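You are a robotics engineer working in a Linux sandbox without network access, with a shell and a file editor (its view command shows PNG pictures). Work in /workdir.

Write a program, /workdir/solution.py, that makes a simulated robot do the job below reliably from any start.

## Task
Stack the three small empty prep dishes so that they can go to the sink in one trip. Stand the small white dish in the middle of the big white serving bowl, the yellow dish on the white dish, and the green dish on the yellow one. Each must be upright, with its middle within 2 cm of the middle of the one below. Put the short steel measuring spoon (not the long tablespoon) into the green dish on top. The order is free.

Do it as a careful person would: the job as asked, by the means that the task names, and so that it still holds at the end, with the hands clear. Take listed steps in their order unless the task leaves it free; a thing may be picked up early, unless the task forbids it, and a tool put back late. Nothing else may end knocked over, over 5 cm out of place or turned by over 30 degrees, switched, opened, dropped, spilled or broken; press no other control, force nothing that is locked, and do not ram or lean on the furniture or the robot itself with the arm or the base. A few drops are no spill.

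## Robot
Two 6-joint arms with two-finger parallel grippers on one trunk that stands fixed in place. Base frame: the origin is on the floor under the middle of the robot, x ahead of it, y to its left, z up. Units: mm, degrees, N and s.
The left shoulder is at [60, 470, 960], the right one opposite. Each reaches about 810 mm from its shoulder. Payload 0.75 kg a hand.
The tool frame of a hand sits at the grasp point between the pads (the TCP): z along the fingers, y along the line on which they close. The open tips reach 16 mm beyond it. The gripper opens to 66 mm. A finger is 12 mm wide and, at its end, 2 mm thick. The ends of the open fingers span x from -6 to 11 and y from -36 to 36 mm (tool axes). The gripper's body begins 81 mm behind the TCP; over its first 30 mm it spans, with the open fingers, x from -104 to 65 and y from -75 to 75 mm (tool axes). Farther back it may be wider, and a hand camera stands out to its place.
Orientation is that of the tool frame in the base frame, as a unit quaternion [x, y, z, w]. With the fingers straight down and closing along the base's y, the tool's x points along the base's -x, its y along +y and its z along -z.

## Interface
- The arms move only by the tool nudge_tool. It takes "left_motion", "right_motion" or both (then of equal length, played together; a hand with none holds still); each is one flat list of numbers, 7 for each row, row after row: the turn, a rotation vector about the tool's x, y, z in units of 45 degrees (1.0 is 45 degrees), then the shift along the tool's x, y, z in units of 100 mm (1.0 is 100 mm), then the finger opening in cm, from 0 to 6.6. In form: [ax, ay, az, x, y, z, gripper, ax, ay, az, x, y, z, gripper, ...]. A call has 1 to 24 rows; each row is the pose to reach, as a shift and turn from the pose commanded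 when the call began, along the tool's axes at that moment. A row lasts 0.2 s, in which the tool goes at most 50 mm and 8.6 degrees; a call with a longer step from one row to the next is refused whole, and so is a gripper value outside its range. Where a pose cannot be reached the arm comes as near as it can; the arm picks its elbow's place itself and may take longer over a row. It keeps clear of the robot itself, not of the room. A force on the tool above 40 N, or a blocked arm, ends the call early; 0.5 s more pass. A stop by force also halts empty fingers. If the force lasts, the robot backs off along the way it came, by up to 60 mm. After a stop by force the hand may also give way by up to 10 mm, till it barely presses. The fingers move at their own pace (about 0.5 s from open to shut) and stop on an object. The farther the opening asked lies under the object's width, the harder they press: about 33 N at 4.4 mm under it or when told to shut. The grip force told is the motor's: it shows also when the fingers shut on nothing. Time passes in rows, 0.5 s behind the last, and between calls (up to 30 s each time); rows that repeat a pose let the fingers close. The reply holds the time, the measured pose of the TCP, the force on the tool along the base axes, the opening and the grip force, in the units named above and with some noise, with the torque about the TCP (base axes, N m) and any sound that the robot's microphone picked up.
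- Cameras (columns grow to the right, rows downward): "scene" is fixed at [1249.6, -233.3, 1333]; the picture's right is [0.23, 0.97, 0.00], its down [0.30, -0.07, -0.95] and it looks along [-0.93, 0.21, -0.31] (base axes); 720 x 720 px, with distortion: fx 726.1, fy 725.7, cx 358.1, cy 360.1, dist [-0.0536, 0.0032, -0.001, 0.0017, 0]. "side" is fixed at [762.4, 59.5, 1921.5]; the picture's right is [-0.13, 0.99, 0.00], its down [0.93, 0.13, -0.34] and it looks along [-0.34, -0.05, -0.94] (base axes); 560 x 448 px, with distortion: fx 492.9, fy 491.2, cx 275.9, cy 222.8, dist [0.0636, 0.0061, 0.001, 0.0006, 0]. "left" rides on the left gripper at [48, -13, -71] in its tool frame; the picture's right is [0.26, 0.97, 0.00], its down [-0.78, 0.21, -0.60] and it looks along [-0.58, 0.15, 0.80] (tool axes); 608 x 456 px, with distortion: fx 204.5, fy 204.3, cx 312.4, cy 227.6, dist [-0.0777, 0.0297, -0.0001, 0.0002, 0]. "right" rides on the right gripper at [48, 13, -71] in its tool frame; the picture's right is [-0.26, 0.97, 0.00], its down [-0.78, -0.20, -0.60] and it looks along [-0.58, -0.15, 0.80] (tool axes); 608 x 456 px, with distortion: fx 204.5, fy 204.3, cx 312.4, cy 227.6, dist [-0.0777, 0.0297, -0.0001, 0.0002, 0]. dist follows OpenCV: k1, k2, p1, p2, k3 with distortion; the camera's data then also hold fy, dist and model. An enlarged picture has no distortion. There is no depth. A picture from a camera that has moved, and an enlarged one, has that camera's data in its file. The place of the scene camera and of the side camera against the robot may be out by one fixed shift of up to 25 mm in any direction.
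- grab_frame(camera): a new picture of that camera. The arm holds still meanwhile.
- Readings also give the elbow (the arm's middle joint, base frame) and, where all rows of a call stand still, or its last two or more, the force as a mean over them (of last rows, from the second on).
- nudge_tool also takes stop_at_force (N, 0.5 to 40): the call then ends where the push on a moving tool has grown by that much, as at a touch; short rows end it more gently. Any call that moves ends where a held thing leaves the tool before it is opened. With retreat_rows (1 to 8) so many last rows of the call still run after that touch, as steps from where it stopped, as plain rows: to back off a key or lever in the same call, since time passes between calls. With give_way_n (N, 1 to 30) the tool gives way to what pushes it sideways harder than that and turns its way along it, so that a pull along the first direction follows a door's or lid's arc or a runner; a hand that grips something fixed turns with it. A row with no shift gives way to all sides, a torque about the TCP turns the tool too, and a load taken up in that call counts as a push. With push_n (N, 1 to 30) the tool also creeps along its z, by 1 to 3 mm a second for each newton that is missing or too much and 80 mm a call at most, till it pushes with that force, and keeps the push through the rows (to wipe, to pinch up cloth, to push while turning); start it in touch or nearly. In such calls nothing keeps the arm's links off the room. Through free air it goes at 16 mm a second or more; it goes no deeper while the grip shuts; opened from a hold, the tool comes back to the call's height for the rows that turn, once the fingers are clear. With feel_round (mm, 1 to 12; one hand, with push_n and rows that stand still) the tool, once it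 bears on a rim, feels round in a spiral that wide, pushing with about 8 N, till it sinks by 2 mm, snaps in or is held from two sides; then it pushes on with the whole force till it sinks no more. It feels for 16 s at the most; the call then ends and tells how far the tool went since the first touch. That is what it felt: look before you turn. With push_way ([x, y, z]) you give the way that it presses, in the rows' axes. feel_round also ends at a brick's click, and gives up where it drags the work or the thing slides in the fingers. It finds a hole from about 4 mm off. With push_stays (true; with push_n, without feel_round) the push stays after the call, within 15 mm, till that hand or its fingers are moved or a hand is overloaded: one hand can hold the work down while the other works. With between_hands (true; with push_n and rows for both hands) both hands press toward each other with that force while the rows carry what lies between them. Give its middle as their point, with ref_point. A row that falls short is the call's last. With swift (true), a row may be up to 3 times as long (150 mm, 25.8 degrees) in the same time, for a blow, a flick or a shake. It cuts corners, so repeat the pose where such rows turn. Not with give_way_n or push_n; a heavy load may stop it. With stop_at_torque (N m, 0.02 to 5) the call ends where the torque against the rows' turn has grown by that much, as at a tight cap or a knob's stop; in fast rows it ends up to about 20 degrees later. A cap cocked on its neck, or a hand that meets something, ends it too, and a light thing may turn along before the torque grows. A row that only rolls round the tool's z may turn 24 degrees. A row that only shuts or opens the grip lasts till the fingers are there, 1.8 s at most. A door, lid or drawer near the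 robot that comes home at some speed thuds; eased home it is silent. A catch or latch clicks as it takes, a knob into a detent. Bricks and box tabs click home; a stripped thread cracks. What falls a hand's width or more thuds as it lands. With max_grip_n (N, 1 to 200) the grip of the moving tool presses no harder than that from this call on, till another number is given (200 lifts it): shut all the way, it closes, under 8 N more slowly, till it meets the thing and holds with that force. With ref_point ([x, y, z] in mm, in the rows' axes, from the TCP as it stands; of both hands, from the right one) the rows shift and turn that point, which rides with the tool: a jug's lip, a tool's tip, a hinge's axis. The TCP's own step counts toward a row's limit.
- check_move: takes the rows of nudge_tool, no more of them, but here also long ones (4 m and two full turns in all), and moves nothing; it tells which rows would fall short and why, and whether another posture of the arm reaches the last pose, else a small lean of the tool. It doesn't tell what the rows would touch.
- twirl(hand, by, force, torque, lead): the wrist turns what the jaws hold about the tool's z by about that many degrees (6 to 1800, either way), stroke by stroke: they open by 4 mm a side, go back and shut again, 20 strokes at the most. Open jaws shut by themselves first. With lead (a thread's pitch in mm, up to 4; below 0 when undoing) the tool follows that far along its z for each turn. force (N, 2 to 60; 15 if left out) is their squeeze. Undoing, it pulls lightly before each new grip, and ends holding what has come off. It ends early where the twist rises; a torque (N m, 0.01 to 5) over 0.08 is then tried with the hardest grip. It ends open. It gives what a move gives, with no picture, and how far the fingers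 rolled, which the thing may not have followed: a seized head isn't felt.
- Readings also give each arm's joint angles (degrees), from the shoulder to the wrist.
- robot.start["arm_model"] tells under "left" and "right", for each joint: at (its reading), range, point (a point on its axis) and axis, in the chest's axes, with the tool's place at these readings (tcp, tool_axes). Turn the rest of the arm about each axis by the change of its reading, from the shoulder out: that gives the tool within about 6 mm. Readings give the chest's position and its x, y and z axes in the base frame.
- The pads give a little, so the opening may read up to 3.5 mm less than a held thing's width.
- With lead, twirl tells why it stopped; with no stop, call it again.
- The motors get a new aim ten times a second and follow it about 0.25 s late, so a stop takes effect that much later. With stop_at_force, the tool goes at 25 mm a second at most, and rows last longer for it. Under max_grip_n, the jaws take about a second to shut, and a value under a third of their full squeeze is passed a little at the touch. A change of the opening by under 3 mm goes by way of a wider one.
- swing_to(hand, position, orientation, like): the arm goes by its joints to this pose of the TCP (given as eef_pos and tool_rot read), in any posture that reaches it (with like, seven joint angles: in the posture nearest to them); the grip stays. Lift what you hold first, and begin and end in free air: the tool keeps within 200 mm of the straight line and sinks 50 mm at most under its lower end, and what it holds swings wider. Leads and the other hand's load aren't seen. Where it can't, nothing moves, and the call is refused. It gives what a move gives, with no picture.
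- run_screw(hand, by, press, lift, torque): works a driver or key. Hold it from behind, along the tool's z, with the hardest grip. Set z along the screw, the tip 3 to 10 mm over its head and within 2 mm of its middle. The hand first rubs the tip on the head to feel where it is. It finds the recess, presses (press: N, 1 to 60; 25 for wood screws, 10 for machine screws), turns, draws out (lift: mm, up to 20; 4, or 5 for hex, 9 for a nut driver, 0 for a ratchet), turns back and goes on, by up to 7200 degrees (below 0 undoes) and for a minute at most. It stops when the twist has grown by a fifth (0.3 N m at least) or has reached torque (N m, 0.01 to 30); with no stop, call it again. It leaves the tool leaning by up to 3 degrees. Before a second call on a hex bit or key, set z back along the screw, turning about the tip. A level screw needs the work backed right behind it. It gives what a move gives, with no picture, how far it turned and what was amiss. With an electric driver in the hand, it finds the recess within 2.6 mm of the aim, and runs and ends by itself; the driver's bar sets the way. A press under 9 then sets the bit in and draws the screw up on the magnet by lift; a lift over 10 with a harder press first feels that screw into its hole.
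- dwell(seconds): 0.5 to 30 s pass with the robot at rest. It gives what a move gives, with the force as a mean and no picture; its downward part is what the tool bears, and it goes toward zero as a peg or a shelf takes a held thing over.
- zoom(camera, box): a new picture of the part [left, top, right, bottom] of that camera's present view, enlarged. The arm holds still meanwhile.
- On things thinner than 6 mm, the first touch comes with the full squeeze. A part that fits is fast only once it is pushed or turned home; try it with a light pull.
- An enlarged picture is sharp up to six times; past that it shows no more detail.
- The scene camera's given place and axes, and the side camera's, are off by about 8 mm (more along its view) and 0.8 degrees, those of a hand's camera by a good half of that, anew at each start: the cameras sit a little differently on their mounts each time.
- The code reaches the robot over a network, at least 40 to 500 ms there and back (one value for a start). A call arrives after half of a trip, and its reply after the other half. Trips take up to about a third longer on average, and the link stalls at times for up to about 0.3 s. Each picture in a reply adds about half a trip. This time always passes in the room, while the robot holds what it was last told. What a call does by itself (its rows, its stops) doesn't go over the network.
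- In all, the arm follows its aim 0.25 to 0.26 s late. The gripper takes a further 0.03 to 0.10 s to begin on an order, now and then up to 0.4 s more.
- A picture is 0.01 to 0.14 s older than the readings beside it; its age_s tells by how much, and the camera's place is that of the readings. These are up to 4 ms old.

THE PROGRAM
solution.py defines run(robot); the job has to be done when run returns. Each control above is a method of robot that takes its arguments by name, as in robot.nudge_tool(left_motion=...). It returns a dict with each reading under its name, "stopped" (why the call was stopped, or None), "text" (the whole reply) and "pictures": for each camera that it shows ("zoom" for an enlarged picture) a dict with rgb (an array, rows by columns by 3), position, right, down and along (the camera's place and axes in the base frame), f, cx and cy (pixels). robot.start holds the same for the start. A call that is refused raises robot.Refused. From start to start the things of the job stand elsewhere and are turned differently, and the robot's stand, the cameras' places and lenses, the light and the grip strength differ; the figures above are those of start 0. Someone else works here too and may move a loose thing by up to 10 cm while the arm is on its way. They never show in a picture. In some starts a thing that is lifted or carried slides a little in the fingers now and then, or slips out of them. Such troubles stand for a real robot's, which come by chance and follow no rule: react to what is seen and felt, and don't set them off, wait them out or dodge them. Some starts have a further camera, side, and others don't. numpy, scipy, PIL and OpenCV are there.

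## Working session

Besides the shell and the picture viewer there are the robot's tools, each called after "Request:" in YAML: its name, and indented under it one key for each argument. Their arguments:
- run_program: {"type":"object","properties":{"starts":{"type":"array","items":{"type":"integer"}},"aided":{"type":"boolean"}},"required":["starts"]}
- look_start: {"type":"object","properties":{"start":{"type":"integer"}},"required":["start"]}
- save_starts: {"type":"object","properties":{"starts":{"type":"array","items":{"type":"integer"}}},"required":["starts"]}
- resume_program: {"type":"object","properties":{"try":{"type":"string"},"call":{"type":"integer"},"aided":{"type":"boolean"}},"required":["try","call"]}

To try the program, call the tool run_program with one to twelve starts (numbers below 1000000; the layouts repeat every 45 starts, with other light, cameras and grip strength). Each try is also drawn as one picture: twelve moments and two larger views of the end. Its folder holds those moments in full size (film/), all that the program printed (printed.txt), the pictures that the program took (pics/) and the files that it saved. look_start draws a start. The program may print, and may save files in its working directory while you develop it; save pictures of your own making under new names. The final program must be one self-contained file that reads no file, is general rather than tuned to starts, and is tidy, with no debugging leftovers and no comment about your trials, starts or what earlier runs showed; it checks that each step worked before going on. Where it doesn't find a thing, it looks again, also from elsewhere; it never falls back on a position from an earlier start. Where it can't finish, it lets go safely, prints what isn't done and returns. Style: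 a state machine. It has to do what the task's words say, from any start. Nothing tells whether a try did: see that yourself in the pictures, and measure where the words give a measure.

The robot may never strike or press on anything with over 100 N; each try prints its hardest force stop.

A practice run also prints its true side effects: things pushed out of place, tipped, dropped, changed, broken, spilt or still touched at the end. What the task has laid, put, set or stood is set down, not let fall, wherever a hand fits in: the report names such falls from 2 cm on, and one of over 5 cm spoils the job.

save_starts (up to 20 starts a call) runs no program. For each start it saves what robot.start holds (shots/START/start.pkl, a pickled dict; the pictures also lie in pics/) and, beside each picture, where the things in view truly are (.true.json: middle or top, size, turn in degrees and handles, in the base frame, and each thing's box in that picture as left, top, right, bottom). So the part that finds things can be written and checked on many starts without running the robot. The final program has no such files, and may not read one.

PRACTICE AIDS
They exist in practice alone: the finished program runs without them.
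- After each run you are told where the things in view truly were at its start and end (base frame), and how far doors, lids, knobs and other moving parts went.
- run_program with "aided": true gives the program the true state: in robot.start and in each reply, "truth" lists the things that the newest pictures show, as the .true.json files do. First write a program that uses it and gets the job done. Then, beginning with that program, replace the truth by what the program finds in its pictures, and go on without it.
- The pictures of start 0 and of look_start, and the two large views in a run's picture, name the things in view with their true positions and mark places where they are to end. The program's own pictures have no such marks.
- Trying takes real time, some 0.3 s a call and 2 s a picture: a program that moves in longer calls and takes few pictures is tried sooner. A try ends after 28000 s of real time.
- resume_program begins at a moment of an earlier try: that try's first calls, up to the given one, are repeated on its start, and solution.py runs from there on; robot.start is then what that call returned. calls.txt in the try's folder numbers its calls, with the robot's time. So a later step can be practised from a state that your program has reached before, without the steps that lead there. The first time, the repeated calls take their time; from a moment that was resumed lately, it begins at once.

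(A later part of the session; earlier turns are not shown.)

```bash
cd /workdir && cat src/d_vision.py src/e_search.py
```

```text
# ------------------------------------------------------------------------------------------ vision

# How strongly a step in red, green and blue, and any step in brightness, speaks for an edge of a thing.
EDGE = {"white": (-0.5, -0.5, 1.0, 0.7), "bowl": (-0.5, -0.5, 1.0, 0.4), "yellow": (0.4, 0.4, -0.8, 0.0),
        "green": (-1.3, 0.8, -0.1, 0.0), "bright": (0.4, 0.4, 0.2, 0.0), "dark": (-0.4, -0.4, -0.2, 0.0)}
RIM_ROUNDING, FOOT_RADIUS, SHOULDER_RADIUS, GLAZE_RADIUS = 2.5, 42.5, 43.3, 42.0


def ramp(value, low, high):
    return np.clip((value - low) / (high - low), 0, 1)


class View:
    """A picture with its camera, and a record of what stands in the way."""

    def __init__(self, picture, correction=np.eye(4), arm=None):
        self.arm = arm  # that bears the camera
        self.rgb = cv2.GaussianBlur(np.asarray(picture["rgb"], np.float32), (0, 0), 0.7)
        camera = shift(np.array(picture["position"], float))
        camera[:3, :3] = np.array([picture["right"], picture["down"], picture["along"]]).T
        self.camera = correction @ camera
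        self.focal = np.array([picture["f"], picture.get("fy", picture["f"])])
        self.centre = np.array([picture["cx"], picture["cy"]])
        self.distortion = list(picture.get("dist", np.zeros(5)))[:4]
        self.depth = np.full(self.rgb.shape[:2], 1e5, np.float32)
        self.counter = np.array([1.3, 1.07, 0.63])

    @property
    def eye(self):
        return place(self.camera)

    def project(self, points):
        local = (points - self.eye) @ self.camera[:3, :3]
        x, y = np.moveaxis(np.clip(local[..., :2] / np.maximum(local[..., 2:], 1e-3), -2.5, 2.5), -1, 0)
        k1, k2, p1, p2 = self.distortion
        r = x * x + y * y
        gain = 1 + k1 * np.minimum(r, 4) + k2 * np.minimum(r, 4) ** 2
        return np.stack([x * gain + 2 * p1 * x * y + p2 * (r + 2 * x * x),
                         y * gain + 2 * p2 * x * y + p1 * (r + 2 * y * y)], -1) * self.focal + self.centre

    @staticmethod
    def sample(image, pixels):
        pixels = pixels.astype(np.float32).reshape(len(pixels), -1, 2)
        return cv2.remap(image, pixels[..., 0], pixels[..., 1], cv2.INTER_LINEAR, borderMode=cv2.BORDER_REPLICATE)

    def sees(self, points):
        pixels, size = self.project(points), np.array(self.depth.shape[::-1])
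        column, row = np.moveaxis(np.clip(pixels, 0, size - 1).astype(int), -1, 0)
        return ((pixels > 3) & (pixels < size - 4)).all(-1) & (norm(points - self.eye) < self.depth[row, column])

    def frame(self, points):
        """The part of the picture that holds these points: left, top, right, bottom."""
        pixels, size = self.project(points), np.array(self.depth.shape[::-1])
        low = np.clip(pixels.min(0), 0, size - 30)
        return [int(value) for value in (*low, *np.clip(pixels.max(0), low + 30, size))]

    def cover(self, points, wholly=False):
        """Note that the convex body with these corners hides what lies behind it, or all within its outline."""
        mask = np.zeros(self.depth.shape, np.uint8)
        cv2.fillConvexPoly(mask, cv2.convexHull(self.project(points).astype(np.int32)), 1)
        mask = cv2.dilate(mask, np.ones((7, 7), np.uint8)) > 0
        self.depth[mask] = np.minimum(self.depth[mask], 0 if wholly else norm(points - self.eye).mean())

    def cover_fingers(self, tool, opening):
        for finger in finger_corners(opening, np.arange(0, 80, 8)):
            for near, far in zip(finger, finger[1:]):
                self.cover(apply(tool, np.vstack([near, far])))


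def edge_set(points, tangents, outward, look, keep=slice(None)):
    return np.hstack([points, tangents, outward, np.tile(EDGE[look], (len(points), 1))])[keep]


def outline(name, eye):
    """The edges of a dish or the bowl as seen from eye, in its own frame."""
    distance, height = norm(eye * FLAT), eye[2]
    radial = (turn(UP, bearing(eye) + 2.5) @ AROUND)[:, :3, 0]
    tangent = np.cross(UP, radial)

    def contour(radius, z, toward):
        middle = radial * radius + z * UP
        side = unit(np.cross(tangent, middle - eye))
        side *= np.sign((side * toward).sum(1))[:, None]
        return middle + RIM_ROUNDING * side, tangent, side

    near = radial @ eye > (BOWL_RADIUS if name == "bowl" else DISH_RADIUS)
    outward = radial - UP * np.where(near, 1, -1)[:, None] * np.sign(height)
    if name == "bowl":
        return edge_set(*contour(BOWL_RADIUS - RIM_ROUNDING, -RIM_ROUNDING, outward), name)
    edges = [edge_set(*contour(FOOT_RADIUS - RIM_ROUNDING, RIM_ROUNDING - DISH_HEIGHT, radial - UP), name,
                      near != (height < -DISH_HEIGHT))]
    if name == "white":
        edges.append(edge_set(*contour(DISH_WALL, -RIM_ROUNDING, radial + UP), name, near != (height > 0)))
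        edges.append(edge_set(*contour(DISH_WALL, -RIM_ROUNDING, UP - radial), "bright", near & (height > 5)))
    else:
        inward = UP * np.where(near, 1, -1)[:, None] - radial
        edges.append(edge_set(radial * GLAZE_RADIUS, tangent, inward, name, near | (height > 0.35 * distance)))
    if distance > DISH_RADIUS + 15:
        z = np.r_[-4, -7, np.linspace(-14, 4 - DISH_HEIGHT, 9)]
        radius = np.interp(z, [-DISH_HEIGHT, -10, -8], [FOOT_RADIUS, SHOULDER_RADIUS, DISH_RADIUS])
        for side in (-1, 1):
            normal = turn(UP, bearing(eye) + side * np.degrees(np.arccos(radius / distance)))[:, :3, 0]
            points = normal * radius[:, None] + z[:, None] * UP
            at_rim = points + (eye - points) * (-z / np.maximum(height - z, 1))[:, None]
            edges.append(edge_set(points, np.tile(UP, (len(z), 1)), normal, name,
                                  (norm(at_rim * FLAT) > DISH_RADIUS - 0.5) | (height < 0)))
    return np.vstack(edges)


def fingertip_outline(view, tool, opening):
    """The edges of both fingertips in the tool frame."""
    edges = []
    for finger in finger_corners(opening, np.array([0, 24])):
        corners = finger.reshape(-1, 3)
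        hull = cv2.convexHull(view.project(apply(tool, corners)).astype(np.float32), returnPoints=False)[:, 0]
        for a, b in zip(corners[hull], corners[np.roll(hull, 1)]):
            if max(a[2], b[2]) > FINGERTIP[2] - 1:
                points = a + (b - a) * np.linspace(0.12, 0.88, int(norm(b - a) / 1.5))[:, None]
                edges.append(edge_set(points, 0 * points + b - a, points - corners.mean(0), "dark"))
    return np.vstack(edges)


def edge_offsets(view, pose, edges, reach):
    """Search across each edge: its normal in the picture, the pixels to the best step, and how clear that is."""
    points, tangents, outward = (edges[:, i:i + 3] for i in (0, 3, 6))
    pixels = view.project(apply(pose, points))
    along = unit(view.project(apply(pose, points + 0.2 * unit(tangents))) - pixels)
    across = along[:, ::-1] * [1, -1]
    across *= np.sign(((view.project(apply(pose, points + 0.2 * unit(outward))) - pixels) * across).sum(1))[:, None]
    steps = np.arange(-reach - 1.5, reach + 1.6, 0.5)
    line = pixels[:, None] + across[:, None] * steps[:, None]
    profile = sum(view.sample(view.rgb, line + along[:, None] * side) for side in (-1.5, 0, 1.5)) / 3
    change = (profile[:, :-4] - profile[:, 4:]) / (profile.mean((1, 2), keepdims=True) + 10)
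    response = (change / view.counter * edges[:, None, 9:12]).sum(2) + edges[:, 12:] * np.abs(change.mean(2))
    left, middle, right, steps = response[:, :-2], response[:, 1:-1], response[:, 2:], steps[3:-3]
    peaks = np.maximum(middle, 0) * (middle >= left) * (middle >= right)
    best = np.arange(len(edges)), (peaks * np.exp(-(steps / reach) ** 2)).argmax(1)
    fine = (right - left)[best] / np.maximum((2 * middle - left - right)[best], 1e-6) / 4
    return across, steps[best[1]] + np.clip(fine, -0.5, 0.5), peaks[best] ** 2 / (peaks[best] ** 2 + 0.06 ** 2)


@dataclass
class Sighting:
    pose: np.ndarray
    quality: float  # the share of the visible outline that lies on an edge in the picture
    score: float
    doubt: np.ndarray = None  # the covariance of the pose, as a twist


def fit_edges(view, edges_for, guess, doubt, start, reaches=(8, 6, 4, 3, 2, 2)):
    """Move an outline from start onto the picture's edges. doubt: mm and degrees by which guess may be off."""
    stiffness = 1 / np.r_[doubt[:3], np.radians([doubt[3], doubt[3], 0.01])] ** 2
    pose = start
    for reach in reaches:
        edges = edges_for(pose)
        if len(edges) < 14:
            return None
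        across, offset, clarity = edge_offsets(view, pose, edges, reach)
        points = apply(pose, edges[:, :3])
        moves = [*np.eye(3), *[np.cross(axis, points - place(pose)) / 50 for axis in np.eye(3)]]
        slopes = np.stack([((view.project(points + 0.1 * move) - view.project(points)) * across).sum(1) for move in moves], 1)
        slopes *= [10, 10, 10, 500, 500, 500]
        back, spread, step = twist(pose, guess), max(reach / 3, 0.6), np.zeros(6)
        for width in (3, 1.5, 1, 1):
            weight = clarity / (1 + ((offset - slopes @ step) / (width * spread)) ** 2) ** 2 / (2 * spread) ** 2
            covariance = np.linalg.inv(slopes.T * weight @ slopes + np.diag(stiffness))
            step = covariance @ (slopes.T * weight @ offset + stiffness * back)
        pose = moved(pose, step)
    support = (clarity * np.exp(-((offset - slopes @ step) / 1.2) ** 2)).sum()
    return Sighting(pose, support / len(edges), support / (len(edges) + 12) - 0.01 * stiffness @ (back - step) ** 2, covariance)


def best_fit(view, edges_for, guess, doubt, step):
    """The best fit from starts all round the guess, so many mm from it, and then all round that fit."""
    offsets = step * np.vstack([np.zeros(3), np.eye(3), -np.eye(3), 1.2 * (np.mgrid[:2, :2, :2].reshape(3, -1).T * 2 - 1)])
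    best = Sighting(guess, 0.0, 0.0)
    for _ in range(2):
        fits = [fit_edges(view, edges_for, guess, doubt, shift(offset) @ best.pose) for offset in offsets]
        best = max([best, *filter(None, fits)], key=lambda fit: fit.score)
    return best


def track(view, name, guess, millimetres=10.0, degrees=4.0, bowl=None):
    """Measure a dish or the bowl near its guessed pose; a dish in the bowl also by the bowl, which is so far from it."""
    def edges_for(pose):
        eye = place(relative(pose, view.camera))
        edges = outline(name, eye)
        if bowl is not None:
            edges = np.vstack([edges, outline("bowl", eye - bowl) + np.r_[bowl, np.zeros(10)]])
        return edges[view.sees(apply(pose, edges[:, :3]))]

    return best_fit(view, edges_for, guess, [millimetres] * 3 + [degrees], min(0.6 * millimetres, 7))


def track_held(view, name, guess, tool):
    """Measure a dish in the fingers, between which it may have swung round."""
    hinge, fits = tool @ shift(FINGERTIP - 8 * UP), []
    for angle in (0, -9, -18, 9):
        fits.append(track(view, name, hinge @ turn(LEFT, angle) @ np.linalg.inv(hinge) @ guess, 6, 6))
        if fits[-1].quality > 0.65:
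            break
    return max(fits, key=lambda fit: fit.score)


def fingertips(view, tool, opening):
    """Where the picture shows the tool to be."""
    edges = fingertip_outline(view, tool, opening)
    return best_fit(view, lambda pose: edges, tool, [6, 6, 6, 0.01], 4)


# ------------------------------------------------------------------------------------------ search

WORK_AREA = (180, 830), (-640, 640)
CLEAR_SIGHT = 680.0  # how far a hand's camera shows small things well


def counter_grid(step, area=WORK_AREA):
    """Points on the counter, as rows along x and columns along y."""
    (x0, x1), (y0, y1) = area
    return np.stack(np.broadcast_arrays(*np.ogrid[x0:x1:step, y0:y1:step], COUNTER), -1)


def counter_colour(view):
    """The counter's colour in this camera, free of its brightness."""
    points = counter_grid(12, ((330, 720), (-420, 420))).reshape(-1, 3)
    colours = view.sample(view.rgb, view.project(points[view.sees(points)]))[:, 0] + 3
    return np.median(colours / colours.mean(1, keepdims=True), 0)


def colour_maps(view):
    """How surely each pixel is white, yellow, green or bare counter, judged against the counter's colour."""
    red, green, blue = np.moveaxis(np.log((view.rgb + 3) / view.counter), -1, 0)
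    light = view.rgb.mean(2) / np.percentile(view.rgb.mean(2), 85)
    white = ramp(blue - red, 0.04, 0.16) * ramp(blue - red, 0.8, 0.6) * ramp(green - red, 0.32, 0.2)
    maps = {"white": white * ramp(light, 0.15, 0.3), "bowl": white * ramp(light, 0.45, 0.65),
            "yellow": ramp(red - blue, 0.5, 0.9), "green": ramp(green - red, 0.18, 0.35),
            "bare": ramp(np.abs(blue - red), 0.45, 0.35) * ramp(np.abs(green - red), 0.18, 0.13) * ramp(light, 0.25, 0.4)}
    return {colour: share.astype(np.float32) for colour, share in maps.items()}


def ring(radius, z, degrees):
    return turn(UP, np.array(degrees, float))[:, :3, 0] * radius + z * UP


def colour_match(view, name, middles):
    """How well the colours fit an upright dish or bowl with the middle of its rim at each of these points."""
    maps = colour_maps(view)
    facing = shift(middles) @ turn(UP, bearing(view.eye - middles))

    def share(colour, *rings):
        points = apply(facing, np.vstack(rings))
        seen = view.sees(points)
        values = view.sample(maps[colour], view.project(points))
        return np.where(seen.mean(1) > 0.35, (values * seen).sum(1) / np.maximum(seen.sum(1), 1), 0.5)

    far, near = range(90, 271, 30), range(-60, 61, 20)
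    if name == "bowl":
        inside = share("bowl", ring(108, 0, range(0, 360, 15)), ring(75, 0, range(0, 360, 30)))
        return inside * (1 - share("white", ring(142, 0, far), ring(142, -BOWL_HEIGHT, near)))
    wall = share(name, *[ring(43, z, range(-50, 51, 25)) for z in (-8, -22, -36)])
    beyond = share(name, ring(57, 0, far), ring(57, -DISH_HEIGHT, near))
    if name == "white":
        wall *= 1 - np.minimum(2 * sum(share(other, ring(44, -3, range(-100, 101, 20))) for other in DISHES[1:]), 1)
    return share("white", ring(30, 0, range(0, 360, 40))) * wall * (1 - beyond)


def search(view, name, level, slack=10.0, area=WORK_AREA):
    """Find a dish or the bowl anywhere in the picture, its rim near this level; None if it is not there."""
    middles = counter_grid(12 if name == "bowl" else 7, area).reshape(-1, 3) * FLAT + level * UP
    middles = middles[view.sees(middles[:, None] + ring(BOWL_RADIUS * (name == "bowl"), 0, range(0, 360, 30))).mean(1) > 0.4]
    if not len(middles):
        return None
    match, found = colour_match(view, name, middles), []
    for _ in range(3):
        if match.max() < 0.35:
            break
        middle = middles[match.argmax()]
        match[norm(middles - middle) < 40] = 0
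        seen = track(view, name, shift(middle), slack, 4)
        seen.score *= colour_match(view, name, place(seen.pose)[None])[0]
        if seen.score > 0.25 and abs(seen.pose[2, 3] - level) < 3 * slack and lean(seen.pose) < 12:
            found.append(seen)
    return max(found, key=lambda seen: seen.score, default=None)


HEAD_POINTS = SPOON_HEAD + SPOON_HEAD_AXES * np.vstack([ring(0.85, 0, range(0, 360, 20)), ring(0.45, 0, range(0, 360, 60))])
HANDLE_POINTS = along_handle(np.arange(-60.0, 25, 3))
# All round the spoon, and where a longer handle would go on.
HALO_POINTS = np.vstack([SPOON_HEAD + ring(25, 0, range(-135, 136, 9)), HANDLE_POINTS[0] + ring(14, 0, range(90, 271, 30)),
                         HANDLE_POINTS[:-2] - 12 * LEFT, HANDLE_POINTS[:-2] + 12 * LEFT, along_handle(np.arange(-96.0, -74, 4))])


def blur(image, sigma):
    return cv2.GaussianBlur(image, (0, 0), sigma)


def sharpness(view):
    """How much the brightness changes from pixel to pixel."""
    grey = np.log(view.rgb + 8).mean(2)
    return blur(np.abs(grey - blur(grey, 1.5)), 1.5)


class SteelMap:
    """A level plane seen from above. Steel shows on it by sharp edges, by being bluer than the counter, and by glints."""
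    STEP = 1.5

    def __init__(self, view, area, level=COUNTER):
        self.eye, self.grid = view.eye, counter_grid(self.STEP, area) + (level - COUNTER + SPOON_HEAD[2]) * UP
        pixels, seen = view.project(self.grid), view.sees(self.grid) & (norm(self.grid - view.eye) < CLEAR_SIGHT)
        colours = np.log(view.sample(view.rgb, pixels) + 8)
        colours = (colours - np.median(colours[seen] if seen.any() else colours[0], 0)) * seen[..., None]
        green, blue, grey = colours[..., 1] - colours[..., 0], colours[..., 2] - colours[..., 0], colours.mean(2)
        bluer, brighter = (values + 1.28 - cv2.medianBlur(np.clip(100 * values + 128, 0, 255).astype(np.uint8), 51) / 100
                           for values in (blue, grey))
        signs = np.maximum(bluer, 0) / 0.14 + np.maximum(brighter / 0.25, -brighter / 0.6) + view.sample(sharpness(view), pixels) / 0.035
        steel = np.tanh(np.maximum(signs - 0.25, 0)) * seen
        foreign = np.maximum(ramp(-grey, 0.55, 0.8), ramp(np.abs(green - blue / 3), 0.1, 0.18))
        self.seen = seen.astype(np.float32)
        self.steel = (steel * ramp(blur(foreign, 4), 0.6, 0.2)).astype(np.float32)
        self.taken = np.where(seen, np.max([steel, foreign, ramp(np.abs(blue), 0.25, 0.4)], 0), 0.35).astype(np.float32)

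    def mean(self, image, poses, points):
        points = apply(poses, points) - self.eye
        points = self.eye + points * (self.grid[0, 0, 2] - self.eye[2]) / points[..., 2:]
        return View.sample(image, (points - self.grid[0, 0])[..., 1::-1] / self.STEP).mean(1)

    def match(self, poses):
        """How well a spoon in each of these poses fits: steel at its head and handle, nothing round about."""
        head, handle = (self.mean(self.steel, poses, points) / np.maximum(self.mean(self.seen, poses, points), 0.7)
                        for points in (HEAD_POINTS, HANDLE_POINTS))
        return np.sqrt(np.maximum(head, 0.1) * handle) - 1.3 * self.mean(self.taken, poses, HALO_POINTS)

    def overhang(self, pose):
        """The share of the steel joined to a spoon in this pose that lies outside it, as with a fork or a longer spoon."""
        pieces = cv2.connectedComponents((self.steel > 0.75).astype(np.uint8))[1]
        local = (self.grid - place(pose)) @ pose[:3, :3]
        off = np.hypot(np.maximum(np.abs(local[..., 0]) - 48, 0), norm(local[..., 1:] - SPOON_HEAD[1:]))
        joined = np.isin(pieces, pieces[off < 8]) & (pieces > 0)
        return (joined & (off > 28)).sum() / max(joined.sum(), 1)

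    def blobs(self, count):
        contrast = blur(self.steel, 5) - 0.8 * blur(self.taken, 18)
        peaks = (contrast == cv2.dilate(contrast, np.ones((9, 9)))) & (contrast > 0.1)
        return self.grid[peaks][np.argsort(-contrast[peaks])][:count]


def climb(score, state, steps):
    """The state near this one that scores best, and its score."""
    moves = np.stack(np.meshgrid(*[(0, -1, 1)] * len(steps)), -1).reshape(-1, len(steps)) * steps
    for scale in np.geomspace(1, 0.25, 7):
        scores = score(state + scale * moves)
        state = state + scale * moves[scores.argmax()]
    return state, scores.max()


def lying_spoon(states):
    """Poses of the spoon on the counter, from the x and y of its head, its bearing and its roll."""
    x, y, heading, roll = np.moveaxis(states, -1, 0)
    sin, cos = np.sin(np.radians(roll)), np.cos(np.radians(roll))
    height = COUNTER + np.hypot(SPOON_HEAD_AXES[1] * sin, SPOON_HEAD[2] * cos)
    return (shift(np.stack([x, y, height], -1)) @ turn(UP, heading) @ turn(LEFT, -4 * np.minimum(1 - cos, 1))
            @ turn(AHEAD, roll) @ shift(-SPOON_HEAD))


def search_spoon(view, area):
    """The places that look like the short spoon, the best first; one that lies on its side is given as if it lay flat."""
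    plane = SteelMap(view, area)

    def score(states):
        poses = lying_spoon(states)
        return plane.match(poses) - 0.03 * (1 - poses[:, 2, 2])

    starts, found = [], []
    for x, y, _ in plane.blobs(60):
        states = np.array([[x, y, heading, 0] for heading in range(0, 360, 5)])
        scores = score(states)
        starts.append((scores.max(), states[scores.argmax()]))
    for _, start in sorted(starts, key=lambda start: -start[0])[:6]:
        fits = [climb(score, start + [0, 0, 0, roll], np.array([3, 3, 3, 15])) for roll in (0, -50, 50)]
        state, quality = max(fits, key=lambda fit: fit[1])
        pinch = apply(lying_spoon(state), SPOON_PINCH[None])[0]
        flat = shift(pinch * FLAT + COUNTER * UP) @ turn(UP, state[2]) @ shift(-SPOON_PINCH * FLAT)
        found.append(Sighting(flat, quality, quality - plane.overhang(lying_spoon(state))))
    return sorted(found, key=lambda seen: -seen.score)


def glint(view, dish):
    """How much sharp contrast there is in a dish's mouth: little on bare glaze, much on steel."""
    mouth = apply(dish, np.vstack([ring(radius, 0, range(0, 360, 6)) for radius in range(2, 30, 2)]))
    return np.percentile(view.sample(sharpness(view), view.project(mouth)), 95)


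class Clutter:
    """A map of where the counter is bare (0), taken up (1) or not seen yet (NaN)."""
    STEP = 5

    def __init__(self):
        self.grid = counter_grid(self.STEP)
        self.taken = np.full(self.grid.shape[:2], np.nan, np.float32)
        self.seen_from = np.full(self.grid.shape[:2], CLEAR_SIGHT)

    def add(self, view):
        """Take over what this view shows, unless it has been seen from much nearer."""
        grey = np.log(view.rgb.mean(2) + 8)
        wiry = ramp(np.abs(grey - blur(grey, 2)), 0.04, 0.08)
        taken = cv2.dilate(np.maximum(1 - colour_maps(view)["bare"], wiry), np.ones((3, 3)))
        distance = norm(self.grid - view.eye)
        seen = view.sees(self.grid) & (distance < np.minimum(1.2 * self.seen_from, CLEAR_SIGHT))
        self.taken[seen], self.seen_from[seen] = view.sample(taken, view.project(self.grid))[seen], distance[seen]

    def crowded(self, radius, unseen):
        """For each cell, the worst within so many mm."""
        disc = cv2.getStructuringElement(cv2.MORPH_ELLIPSE, (2 * int(radius / self.STEP) + 1,) * 2)
        return cv2.dilate(cv2.blur(np.nan_to_num(self.taken, nan=unseen), (3, 3)), disc)

    def under(self, points):
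        """How likely each set of points is to meet something that lies on the counter."""
        cells = np.clip((points - self.grid[0, 0])[..., :2] / self.STEP + 0.5, 0, np.array(self.taken.shape) - 1).astype(int)
        return (self.crowded(10, 0.3)[cells[..., 0], cells[..., 1]] * ramp(points[..., 2] - COUNTER, 80, 55)).max(-1)

    def free_spots(self, radius):
        return self.grid[self.crowded(radius, 1.0) < 0.5]
```

```bash
cd /workdir && cat src/f_job.py
```

```text
# --------------------------------------------------------------------------------------------- job

# Places of the left hand, mirrored for the right: position, bearing and tilt.
LOOKOUTS = (([290, 290, 1250], -15, 15), ([380, 170, 1200], -35, 25), ([330, 430, 1250], 5, 20), ([250, 220, 1230], -40, 0))
SEARCH_ROUND = [(hand, lookout) for lookout in LOOKOUTS for hand in ("right", "left")]
PARKING = ([270, 440, 1240], 0, 10)
POOR_FIT, GOOD_FIT, SURE_FIT = 0.3, 0.45, 0.78
SPOON_FIT, STEEL_GLINT = 0.43, 0.066
HOVER = 40.0
MAX_PICKS, MAX_STEPS = 7, 160


class State(Enum):
    SURVEY = auto()
    INSPECT = auto()
    LOCATE = auto()
    PLAN = auto()
    PULL_BOWL = auto()
    APPROACH = auto()
    GRASP = auto()
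    CARRY = auto()
    SET_DOWN = auto()
    RECOVER = auto()
    FINISH = auto()


def tool_pose(position, heading, tilt):
    return shift(np.array(position, float)) @ turn(UP, heading) @ turn(LEFT, 180 - tilt)


def around(pose, radius):
    return tuple((middle - radius, middle + radius) for middle in place(pose)[:2])


class Job:
    """The state machine. Each state is the method of its name and returns the next state."""

    def __init__(self, robot):
        self.robot = robot
        self.arms = {hand: Arm(robot, hand) for hand in HANDS}
        self.arm = self.arms["right"]
        self.mounts, self.tints = {}, {}  # per camera: how far it sits off, how it shows the counter
        self.things, self.clutter = {}, Clutter()
        self.planner = Planner(self.arms, self.things, self.clutter)
        self.stack = {}  # for each thing that has been put in its place, its offset from the bowl
        self.name = None  # the thing in work
        self.origin = None  # where it was picked up
        self.grip = None  # the tool's pose in that thing's frame
        self.pinch = None  # the opening of the fingers when it was lifted
        self.stopover = None  # where it is to be set down on the counter, if it cannot go straight to the stack
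        self.berth = None  # the pose in which it is to be let go, from its support's place
        self.pull = None  # the shift that is to bring the bowl nearer
        self.window = None  # a view past the held thing, and the tool's pose at that time
        self.searches = {name: cycle(SEARCH_ROUND) for name in RESTING_LEVEL}
        self.front = np.inf  # the least x at which a thing has been seen to stand on the counter
        self.holding = self.bowl_pulled = self.bowl_rechecked = False
        self.picks = dict.fromkeys(ORDER, 0)

    def run(self):
        state = State.SURVEY
        for _ in range(MAX_STEPS):
            try:
                state = getattr(self, state.name.lower())()
            except (Stopped, self.robot.Refused) as trouble:
                print(f"{state.name}: {trouble}")
                self.holding &= "left the tool" not in str(trouble)
                state = State.RECOVER
            if state is State.FINISH:
                break
        self.finish()

    # ---- seeing

    def look(self, camera=None, box=None):
        """A new view; a hand's camera is set right by where it shows the fingertips."""
        camera = camera or self.arm.hand
        reply = self.robot.zoom(camera=camera, box=box) if box else self.robot.grab_frame(camera=camera)
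        picture = reply["pictures"]["zoom" if box else camera]
        view = View(picture)
        if camera in HANDS:
            arm = self.arms[camera]
            best = self.mounts.get(camera, Sighting(np.eye(4), 0, 0))
            if not box and arm.opening > WIDE_OPEN - 2 and best.quality < 0.9:
                tips = fingertips(view, arm.reading, arm.opening)
                if tips.quality > max(best.quality, 0.6):
                    best = self.mounts[camera] = Sighting(relative(tips.pose, arm.reading), tips.quality, tips.score)
            view = View(picture, arm.pose @ best.pose @ np.linalg.inv(arm.reading), arm)
            view.cover_fingers(arm.pose, arm.opening)
        if camera not in self.tints:
            self.tints[camera] = counter_colour(view)
        view.counter = self.tints[camera]
        return view

    def beside_dishes(self, view):
        """The view without the parts that the dishes and the bowl take up."""
        view = copy(view)
        view.depth = view.depth.copy()
        for name, pose in self.things.items():
            if name != "spoon":
                view.cover(apply(pose, 1.08 * shape_points(name)), wholly=True)
        return view

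    def find(self, view, name):
        """Search a view for a thing on the counter and note its pose; what may be the spoon is seen enlarged."""
        if name != "spoon":
            seen = search(view, name, RESTING_LEVEL[name], 10 if view.arm else 20)
            return seen and self.note(view, name, seen)
        tried = []
        for guess in search_spoon(self.beside_dishes(view), WORK_AREA):
            if guess.score > 0.25 and len(tried) < 3 and all(apart(guess.pose, pose) > 60 for pose in tried):
                tried.append(guess.pose)
                enlarged = self.look(view.arm.hand, view.frame(place(guess.pose) + ring(125, 0, range(0, 360, 30))))
                for seen in search_spoon(self.beside_dishes(enlarged), around(guess.pose, 130))[:1]:
                    if seen.score > SPOON_FIT:
                        return self.note(view, name, seen)
        return None

    def measure(self, view, name, millimetres=10.0, degrees=4.0):
        """Measure a thing afresh near where it is known to be."""
        known = self.things[name]
        if name != "spoon":
            seen = track(view, name, known, millimetres, degrees)
            return self.note(view, name, seen) if seen.quality > GOOD_FIT else None
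        for seen in search_spoon(view, around(known, 130)):
            if seen.score > 0.8 * SPOON_FIT and apart(seen.pose, known) < 25 and seen.pose[:3, 0] @ known[:3, 0] > 0.93:
                return self.note(view, name, seen)
        return None

    def refind(self, view, name, millimetres):
        """Measure a dish or the bowl where it was; unless it surely is there, search the whole view too."""
        seen = track(view, name, self.things[name], millimetres)
        if seen.quality < SURE_FIT:
            seen = max(filter(None, (seen, search(view, name, RESTING_LEVEL[name]))), key=lambda seen: seen.quality)
        return self.note(view, name, seen) if seen.quality > GOOD_FIT else None

    def measure_support(self, view, millimetres):
        """Measure the top of the stack and the bowl as one; False if they are in view but do not fit."""
        support, bowl = SUPPORT[self.name], place(self.things["bowl"])
        top = place(self.things[support])
        seen = track(view, support, shift(top), millimetres, 1.5, None if support == "bowl" else bowl - top)
        if seen.quality > GOOD_FIT:
            self.put("bowl", shift(place(seen.pose) + bowl - top))
        return seen.doubt is None or seen.quality > POOR_FIT

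    def note(self, view, name, seen):
        """Take in a sighting. What stands on the counter is upright, and so tells how the arm misreads its pose."""
        if name != "spoon" and lean(seen.pose) < 10:
            in_bowl = name != "bowl" and "bowl" in self.things and apart(seen.pose, self.things["bowl"]) < 100
            if view.arm and not in_bowl and abs(seen.pose[2, 3] - RESTING_LEVEL[name]) < 25:
                change = view.arm.calibrate(seen, RESTING_LEVEL[name])
                view.camera, seen.pose = change @ view.camera, change @ seen.pose
                self.front = min(self.front, seen.pose[0, 3])
            seen.pose = moved(seen.pose, np.r_[0, 0, 0, righting(seen.pose)])
        self.put(name, seen.pose)
        return seen

    def put(self, name, pose):
        self.things[name] = pose
        if name == "bowl":
            self.things.update({stacked: shift(place(pose) + offset) for stacked, offset in self.stack.items()})

    def seek(self, name):
        """Look for a thing from one place after another, going on from where the last search ended."""
        for hand, lookout in islice(self.searches[name], len(SEARCH_ROUND)):
            self.use(hand)
            self.go_to(lookout)
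            if self.find(self.look(), name) or (name != "spoon" and self.find(self.look("scene"), name)):
                return True
        print(f"The {name} is not to be seen.")
        return False

    # ---- moving

    def headroom(self, tool):
        """How far the tool must rise from this pose to pass over everything, with what it holds."""
        points = [BODY[self.arm.hand], FINGERS]
        if self.holding:
            points.append(apply(np.linalg.inv(self.grip), shape_points(self.name)))
        if self.holding and self.spoon_turned():
            points.append(FINGERTIP - 90 * tool[2:3, :3])
        tops = [pose[2, 3] + 40 * (name == "spoon") for name, pose in self.things.items() if name != self.name or not self.holding]
        return max(tops + [COUNTER + BOWL_HEIGHT]) + 20 - apply(tool, np.vstack(points))[:, 2].min()

    def above(self, tool, at_least=0.0):
        return self.arm.raised(tool, max(self.headroom(tool), at_least))

    def rise(self):
        height = self.headroom(self.arm.pose)
        if height > 3:
            self.arm.line(*self.arm.raised(self.arm.pose, np.linspace(0, height + 3, 5)[1:]))

    def travel(self, goal, jaws=None):
        self.rise()
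        self.arm.jaws = self.arm.jaws if jaws is None else jaws
        self.arm.swing(goal)

    def go_to(self, station):
        (x, y, z), heading, tilt = station
        side = SIDE[self.arm.hand]
        self.travel(self.arm.within_reach(tool_pose([x, y * side, z], heading * side, tilt)), WIDE_OPEN)

    def go_to_vantage(self, pose, height, aside=0.0):
        """Point the open fingers at a thing from so high above it, as steeply as the arm can."""
        for tilt in range(15, 61, 3):
            tool = tool_pose(place(pose), bearing(place(pose) - self.arm.shoulder) + aside, tilt)
            tool = tool @ shift(-UP * height / np.cos(np.radians(tilt)))
            if norm(self.arm.wrist(tool)) < STRETCH - 25:
                break
        self.travel(self.above(tool), WIDE_OPEN)

    def outlooks(self, over):
        """Poses near this one, the best first, from which the held thing does not hide the bowl."""
        view, tool = self.window
        steps = np.mgrid[-160:161:40, -160:161:40, 0:61:60].reshape(3, -1).T
        turned = shift(place(over) + steps)[:, None] @ turn(UP, [0, -25, 25]) @ shift(-place(over)) @ over
        poses = self.arm.within_reach(turned.reshape(-1, 4, 4), TAUT)
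        rim = apply(self.things["bowl"], ring(BOWL_RADIUS, 0, range(0, 360, 10)))
        shown = view.sees(apply(tool @ np.linalg.inv(poses), rim)).mean(1)
        detour = norm(place(poses) - place(over)) / 500 + norm(poses[:, :3, 1] - over[:3, 1]) / 5
        return poses[np.argsort(detour - np.minimum(shown, 0.65) + posture_cost(self.arm, poses) / 10)]

    def use(self, hand):
        """Work with this hand from now on, the other one out of its way."""
        if hand != self.arm.hand:
            self.go_to(PARKING)
            self.arm = self.arms[hand]

    def hand_for(self, pose):
        """The nearer hand, or the one at work if it is not much farther."""
        return min(HANDS, key=lambda hand: norm(place(pose) - SHOULDER[hand]) - 90 * (hand == self.arm.hand))

    def touch_counter(self, tool):
        """Lower the fingertips step by step, till the counter holds them back."""
        arm = self.arm
        arm.line(arm.raised(tool, 24.0), arm.raised(tool, 8.0), pace=8)
        while (height := arm.pose[2, 3] - tool[2, 3]) > -9:
            arm.line(shift(-5 * UP) @ arm.pose, pace=2.5, touching=True)
            if arm.pose[2, 3] - tool[2, 3] > height - 2:
                break

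    def grips_something(self):
        """Whether a wall is between the fingers; the spoon's handle may be too thin to tell."""
        return self.name == "spoon" or 1.8 < self.arm.opening < 16

    def spoon_turned(self):
        """Whether the spoon has rolled over in the fingers, after which its head may hang anywhere."""
        return self.name == "spoon" and abs(self.arm.opening - self.pinch) > 2.5

    def let_go(self):
        """Open and withdraw: from a dish upward, from the spoon backward, lest a finger under it lift it."""
        self.holding = False
        self.arm.grip(APPROACH_OPENING if self.name != "spoon" else 22.0)
        pose = self.arm.pose
        self.arm.line(pose @ shift(-30 * UP) if self.name == "spoon" else self.arm.raised(pose, 30.0), pace=10)
        self.rise()

    # ---- planning

    def goals(self):
        """The poses in which the thing in work may be let go next."""
        if self.stopover is not None:
            return landings(self.name, self.stopover)
        return berths(self.name, self.things)

    def choose_berth(self):
        """Choose how to let the held thing go; if it cannot be stacked as it is held, it goes back where it was."""
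        tool, _ = self.planner.cheapest(self.arm, self.name, self.grip, *self.goals(), limit=np.inf)
        self.berth = tool @ np.linalg.inv(self.grip)
        if self.stopover is not None:
            return tool
        if self.arm.reaches(tool) and not self.spoon_turned():
            self.berth = shift(-place(self.things[SUPPORT[self.name]])) @ self.berth
            return tool
        self.stopover = self.origin
        return self.choose_berth()

    def plan_pull(self):
        """A way to slide the bowl that eases the rest of the job by much: cost, hand, grip, pose."""
        rest = [name for name in ORDER if name not in self.stack]
        best = (self.planner.forecast(rest) - (15 if self.stack else 5), None, None, None)
        loose = {name: pose for name, pose in self.things.items() if name in rest}
        facings = shift(place(self.things["bowl"])) @ AROUND
        for way in turn(UP, np.arange(130, 231, 25))[:, :3, 0] if best[0] > 3 else ():
            pull = shift(BOWL_PULL * way)
            after = {name: pose if name in rest else pull @ pose for name, pose in self.things.items()}
            onward = Planner(self.arms, after, self.clutter).forecast(rest)
            onward += 4 * squeeze(clearance(apply(after["bowl"], BOWL_POINTS), loose), 4, 20)
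            for arm, grip in product(self.arms.values(), BOWL_GRIPS):
                costs = 4 * (1 - facings[:, :3, 0] @ way) + posture_cost(arm, pull @ facings @ grip)
                tool, cost = self.planner.cheapest(arm, "bowl", grip, facings, costs)
                if onward + cost / 4 < best[0]:
                    best, self.pull = (onward + cost / 4, arm.hand, grip, tool), place(pull)
        return best

    def plan_stopover(self):
        """A free spot on the counter that one grip reaches and another goes on from."""
        name, best, goals = self.name, (UNFIT, None, None, None), self.goals()
        spots = self.clutter.free_spots(80 if name == "spoon" else 60) * FLAT + RESTING_LEVEL[name] * UP
        others = [(pose, 200 if other == "bowl" else 125) for other, pose in self.things.items() if other != name]
        spots = spots[np.all([spots[:, 0] > self.front] + [norm((spots - place(pose)) * FLAT) > room for pose, room in others], 0)]
        for _ in range(16):
            if not len(spots):
                break
            spot = spots[np.max([norm(spots - SHOULDER[hand]) for hand in HANDS], 0).argmin()]
            spots = spots[norm(spots - spot) > 60]
            for heading in range(0, 360, 60) if name == "spoon" else [0]:
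                resting = shift(spot) @ turn(UP, heading)
                onward = self.planner.transfer(name, resting, goals)[0]
                if onward < best[0]:
                    cost, *plan = self.planner.transfer(name, self.things[name], stances(name, resting))
                    if onward + cost < best[0]:
                        best, self.stopover = (onward + cost, *plan), resting
        return best

    # ---- states

    def survey(self):
        """Look over the counter with each hand, and with the fixed camera for what they miss."""
        best = {}
        for hand in ("right", "left"):
            self.use(hand)
            self.go_to(LOOKOUTS[0])
            view = self.look()
            for name in ("bowl",) + DISHES:
                seen = self.find(view, name)
                if seen and seen.score > best.get(name, (0, None))[0]:
                    best[name] = seen.score, seen.pose
            if "spoon" not in self.things:
                self.find(view, "spoon")
            self.clutter.add(self.beside_dishes(view))
        self.things.update({name: pose for name, (_, pose) in best.items()})
        missing = [name for name in ("bowl",) + DISHES if name not in best]
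        view = missing and self.look("scene")
        for name in missing:
            self.find(view, name)
        return State.INSPECT

    def inspect(self):
        """Look into the bowl, check what was put there last, and choose what is next."""
        if "bowl" not in self.things and not self.seek("bowl"):
            return State.FINISH
        self.use(self.hand_for(self.things["bowl"]))
        for aside in (0, 30, -30):
            self.go_to_vantage(self.things["bowl"], 190, aside)
            view = self.look()
            if not self.refind(view, "bowl", 15):
                del self.things["bowl"]
                return State.INSPECT
            self.clutter.add(self.beside_dishes(view))
            if self.confirm_top(view):
                self.name = next((name for name in ORDER if name not in self.stack), None)
                return State.LOCATE if self.name else State.FINISH
        del self.things[self.stack.popitem()[0]]
        return State.INSPECT

    def confirm_top(self, view):
        """See whether the topmost thing of the stack is there; a dish that stands badly is struck off."""
        dishes = [name for name in self.stack if name != "spoon"]
        if not dishes:
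            return True
        name = dishes[-1]
        if not self.measure(view, name, 8, 5):
            return False
        middle = place(self.things[name])
        off = middle - place(self.things[SUPPORT[name]]) - SEAT[SUPPORT[name]] * UP
        # Distance is what a picture tells least well, and the height of the seat is known.
        slide = (view.eye - middle) * off[2] / (middle[2] - view.eye[2])
        if abs(off[2]) > 14 or lean(self.things[name]) > 9 or norm(off + slide) > 16.5:
            self.stack.pop("spoon", None)
            del self.stack[name]
            return True
        self.stack[name] = middle + slide - place(self.things["bowl"])
        self.put("bowl", self.things["bowl"])
        return "spoon" not in self.stack or glint(view, self.things[name]) > STEEL_GLINT

    def locate(self):
        """Take a close look at the thing to be fetched."""
        name = self.name
        if name not in self.things and not self.seek(name):
            return State.FINISH
        self.use(self.hand_for(self.things[name]))
        for aside in (0, 35):
            self.go_to_vantage(self.things[name], 170, aside)
            view = self.look()
            found = self.find(view, name) if name == "spoon" else self.refind(view, name, 15)
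            self.clutter.add(self.beside_dishes(view))
            if found:
                return State.PLAN
        del self.things[name]
        return State.LOCATE

    def plan(self):
        """Draw the bowl nearer if need be; else choose hand and grip, straight to the stack or by a stopover."""
        self.stopover = None
        if not self.bowl_pulled:
            _, hand, self.grip, pick = self.plan_pull()
            if hand:
                self.use(hand)
                self.things["bowl"] = pick @ np.linalg.inv(self.grip)
                return State.PULL_BOWL
        _, hand, self.grip, pick = self.planner.transfer(self.name, self.things[self.name], self.goals())
        if hand is None:
            _, hand, self.grip, pick = self.plan_stopover()
        if hand is None:
            print(f"No way is free to bring the {self.name} to its place.")
            return State.FINISH
        self.use(hand)
        self.things[self.name] = pick @ np.linalg.inv(self.grip)
        return State.APPROACH

    def pull_bowl(self):
        """Pinch the bowl's rim and slide it a little toward the robot, measuring it after each tug."""
        arm, planned = self.arm, self.things["bowl"]
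        self.travel(self.above(planned @ self.grip, 60), 40.0)
        for height in (HOVER, 0.0):
            if not self.measure(self.look(), "bowl", 10, 2) or apart(planned, self.things["bowl"]) > 25:
                return State.INSPECT
            arm.settle(arm.raised(self.things["bowl"] @ self.grip, height))
        self.measure(self.look(), "bowl", 6, 2)
        goal = place(self.things["bowl"]) + self.pull
        arm.grip(0.0)
        if arm.opening > 1.8:
            self.bowl_pulled = True
            for _ in range(4):
                self.measure(self.look(), "bowl", 8, 2)
                start, rest = arm.pose, (goal - place(self.things["bowl"])) * FLAT
                if norm(rest) < 3:
                    break
                arm.follow(arm.straight(start, shift(rest) @ start, 4.0), touching=True)
                self.put("bowl", shift((place(arm.pose) - place(start)) * FLAT) @ self.things["bowl"])
        self.let_go()
        return State.INSPECT

    def approach(self):
        """Come down on the thing, measuring it anew on the way, till the fingers straddle it."""
        arm, name = self.arm, self.name
        planned = self.things[name]
        self.travel(self.above(planned @ self.grip), APPROACH_OPENING)
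        for height in (HOVER + 35, HOVER) if name == "spoon" else (HOVER + 35, HOVER, 0.0):
            overlook = shift(AHEAD * 24 * (name == "spoon"))
            tool = self.things[name] @ overlook @ self.grip
            if height:
                arm.settle(arm.raised(tool, height), 4.0)
            elif not arm.descend(tool):
                self.planner.shunned.append(place(tool))
                return State.LOCATE
            before = self.things[name]
            if not self.measure(self.look(), name, 8) and height <= HOVER:
                return State.LOCATE
            if apart(planned, self.things[name]) > 25 or (height == 0 and apart(before, self.things[name]) > 9):
                return State.LOCATE
        if name == "spoon":
            self.touch_counter(self.things[name] @ self.grip)
        return State.GRASP

    def grasp(self):
        """Shut the fingers, lift, and check that the thing came along."""
        name, arm = self.name, self.arm
        self.picks[name] += 1
        if self.picks[name] > MAX_PICKS:
            print(f"The {name} cannot be held.")
            return State.FINISH
        self.origin, self.bowl_rechecked = self.things[name], False
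        arm.grip(0.0)
        self.holding, self.pinch = self.grips_something(), arm.opening
        if self.holding:
            way_out = shift(clear_of_bowl(name, self.origin, self.things["bowl"]))
            arm.line(*way_out @ arm.raised(arm.pose, np.array([6.0, 25.0])), pace=7)
            if name == "spoon" and arm.opening < 4 and not self.spoon_turned():
                self.holding = self.see_spoon_on_edge()
        if self.holding and self.feel_and_see(self.look()):
            return State.CARRY
        self.let_go()
        return State.LOCATE

    def see_spoon_on_edge(self):
        """Nearly shut fingers have either missed the spoon or turned it on edge, which swings its head aside."""
        self.arm.line(self.arm.raised(self.arm.pose, 40.0), pace=10)
        view, held = self.look(), self.arm.pose @ np.linalg.inv(self.grip)
        poses = (held @ shift(SPOON_PINCH) @ turn(UP, np.arange(-24, 25, 3))[:, None] @ turn(AHEAD, [-90, 90])
                 @ shift(-SPOON_PINCH)).reshape(-1, 4, 4)
        match = SteelMap(view, around(held, 130), held[2, 3]).match(poses)
        if any(seen.score > max(match.max(), SPOON_FIT) for seen in search_spoon(view, around(self.origin, 130))):
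            return False
        self.grip = relative(poses[match.argmax()], self.arm.pose)
        return True

    def feel_and_see(self, view):
        """Check that the thing is still held, and measure how."""
        if not self.grips_something():
            return False
        if self.name != "spoon":
            seen = track_held(view, self.name, self.arm.pose @ np.linalg.inv(self.grip), self.arm.pose)
            if seen.quality > GOOD_FIT:
                self.grip = relative(seen.pose, self.arm.pose)
        self.things[self.name] = self.arm.pose @ np.linalg.inv(self.grip)
        for part in shape_parts(self.name):
            view.cover(apply(self.things[self.name], part))
        self.window = view, self.arm.pose
        return True

    def carry(self):
        """Bring the thing near its place and see that the bowl is still there; else it goes back where it was."""
        tool = self.choose_berth()
        if self.stopover is not None:
            self.travel(self.above(tool, HOVER))
            return State.SET_DOWN
        before, outlooks = self.things["bowl"], self.outlooks(self.above(tool, 70))
        for _ in range(3):
            self.travel(outlooks[0])
            outlooks = outlooks[norm(place(outlooks) - place(outlooks[0])) > 60]
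            view = self.look()
            if not self.feel_and_see(view):
                return State.RECOVER
            if self.refind(view, "bowl", 12):
                return State.CARRY if apart(before, self.things["bowl"]) > 20 else State.SET_DOWN
        self.stopover = self.origin
        return State.CARRY

    def set_down(self):
        """Lower the thing onto its support in ever shorter steps, measuring both on the way, and let go."""
        arm, name = self.arm, self.name
        self.choose_berth()
        support = SUPPORT[name] if self.stopover is None else None

        def goal(height):
            """The spoon's head enters a dish in the middle and goes on toward the wall; on the counter it trails."""
            berth = shift(place(self.things[support])) @ self.berth if support else self.berth
            forward = (-11 * (height > 20) if support else height / 2) * (name == "spoon")
            return arm.raised(shift(forward * unit(berth[:3, 0] * FLAT)) @ berth @ self.grip, height)

        def lower(height, **manner):
            """Never upward, for a shoulder that turns round ends far off."""
            arm.line(goal(min(height, arm.pose[2, 3] - goal(0.0)[2, 3] - 3)), **manner)

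        self.travel(self.above(goal(0.0), 70.0 if name == "spoon" else 60.0))
        for doubt, height in ((8, 45.0 if name == "spoon" else 28.0), (3, 28.0 if name == "spoon" else 15.0)):
            view = self.look()
            if not self.feel_and_see(view):
                return State.RECOVER
            if support and not self.measure_support(view, doubt) and not self.bowl_rechecked:
                self.bowl_rechecked = True
                return State.CARRY
            if support and (self.spoon_turned() or not arm.reaches(goal(0.0))):
                return State.CARRY
            lower(height, pace=10)
        lower(7.0, pace=5)
        arm.line(goal(0.0 if name == "spoon" else -2.0), pace=3, touching=True)
        self.things[name] = goal(0.0) @ np.linalg.inv(self.grip)
        if support:
            self.stack[name] = place(self.things[name]) - place(self.things["bowl"])
        self.let_go()
        return State.INSPECT

    def recover(self):
        """After a stop or a lost hold: go on with what is still held, else let go and look again."""
        self.arm.relax()
        if self.holding and self.feel_and_see(self.look()):
            return State.CARRY
        self.let_go()
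        for name, pose in self.things.items():
            if name not in self.stack:
                self.things[name] = shift(place(pose) * FLAT + RESTING_LEVEL[name] * UP) @ turn(UP, bearing(pose[:3, 0]))
        return State.INSPECT

    def finish(self):
        """Put down what is still held, take the hands away and tell how things stand."""
        with suppress(Stopped, self.robot.Refused):
            if self.holding:
                self.stopover = self.origin
                self.carry()
                self.set_down()
        for _ in range(3):
            with suppress(Stopped, self.robot.Refused):
                self.go_to(PARKING)
                break
        missing = [name for name in ORDER if name not in self.stack]
        print("Not in place: " + ", ".join(missing) if missing else "The dishes are stacked and the spoon is in the green one.")


def run(robot):
    Job(robot).run()
```

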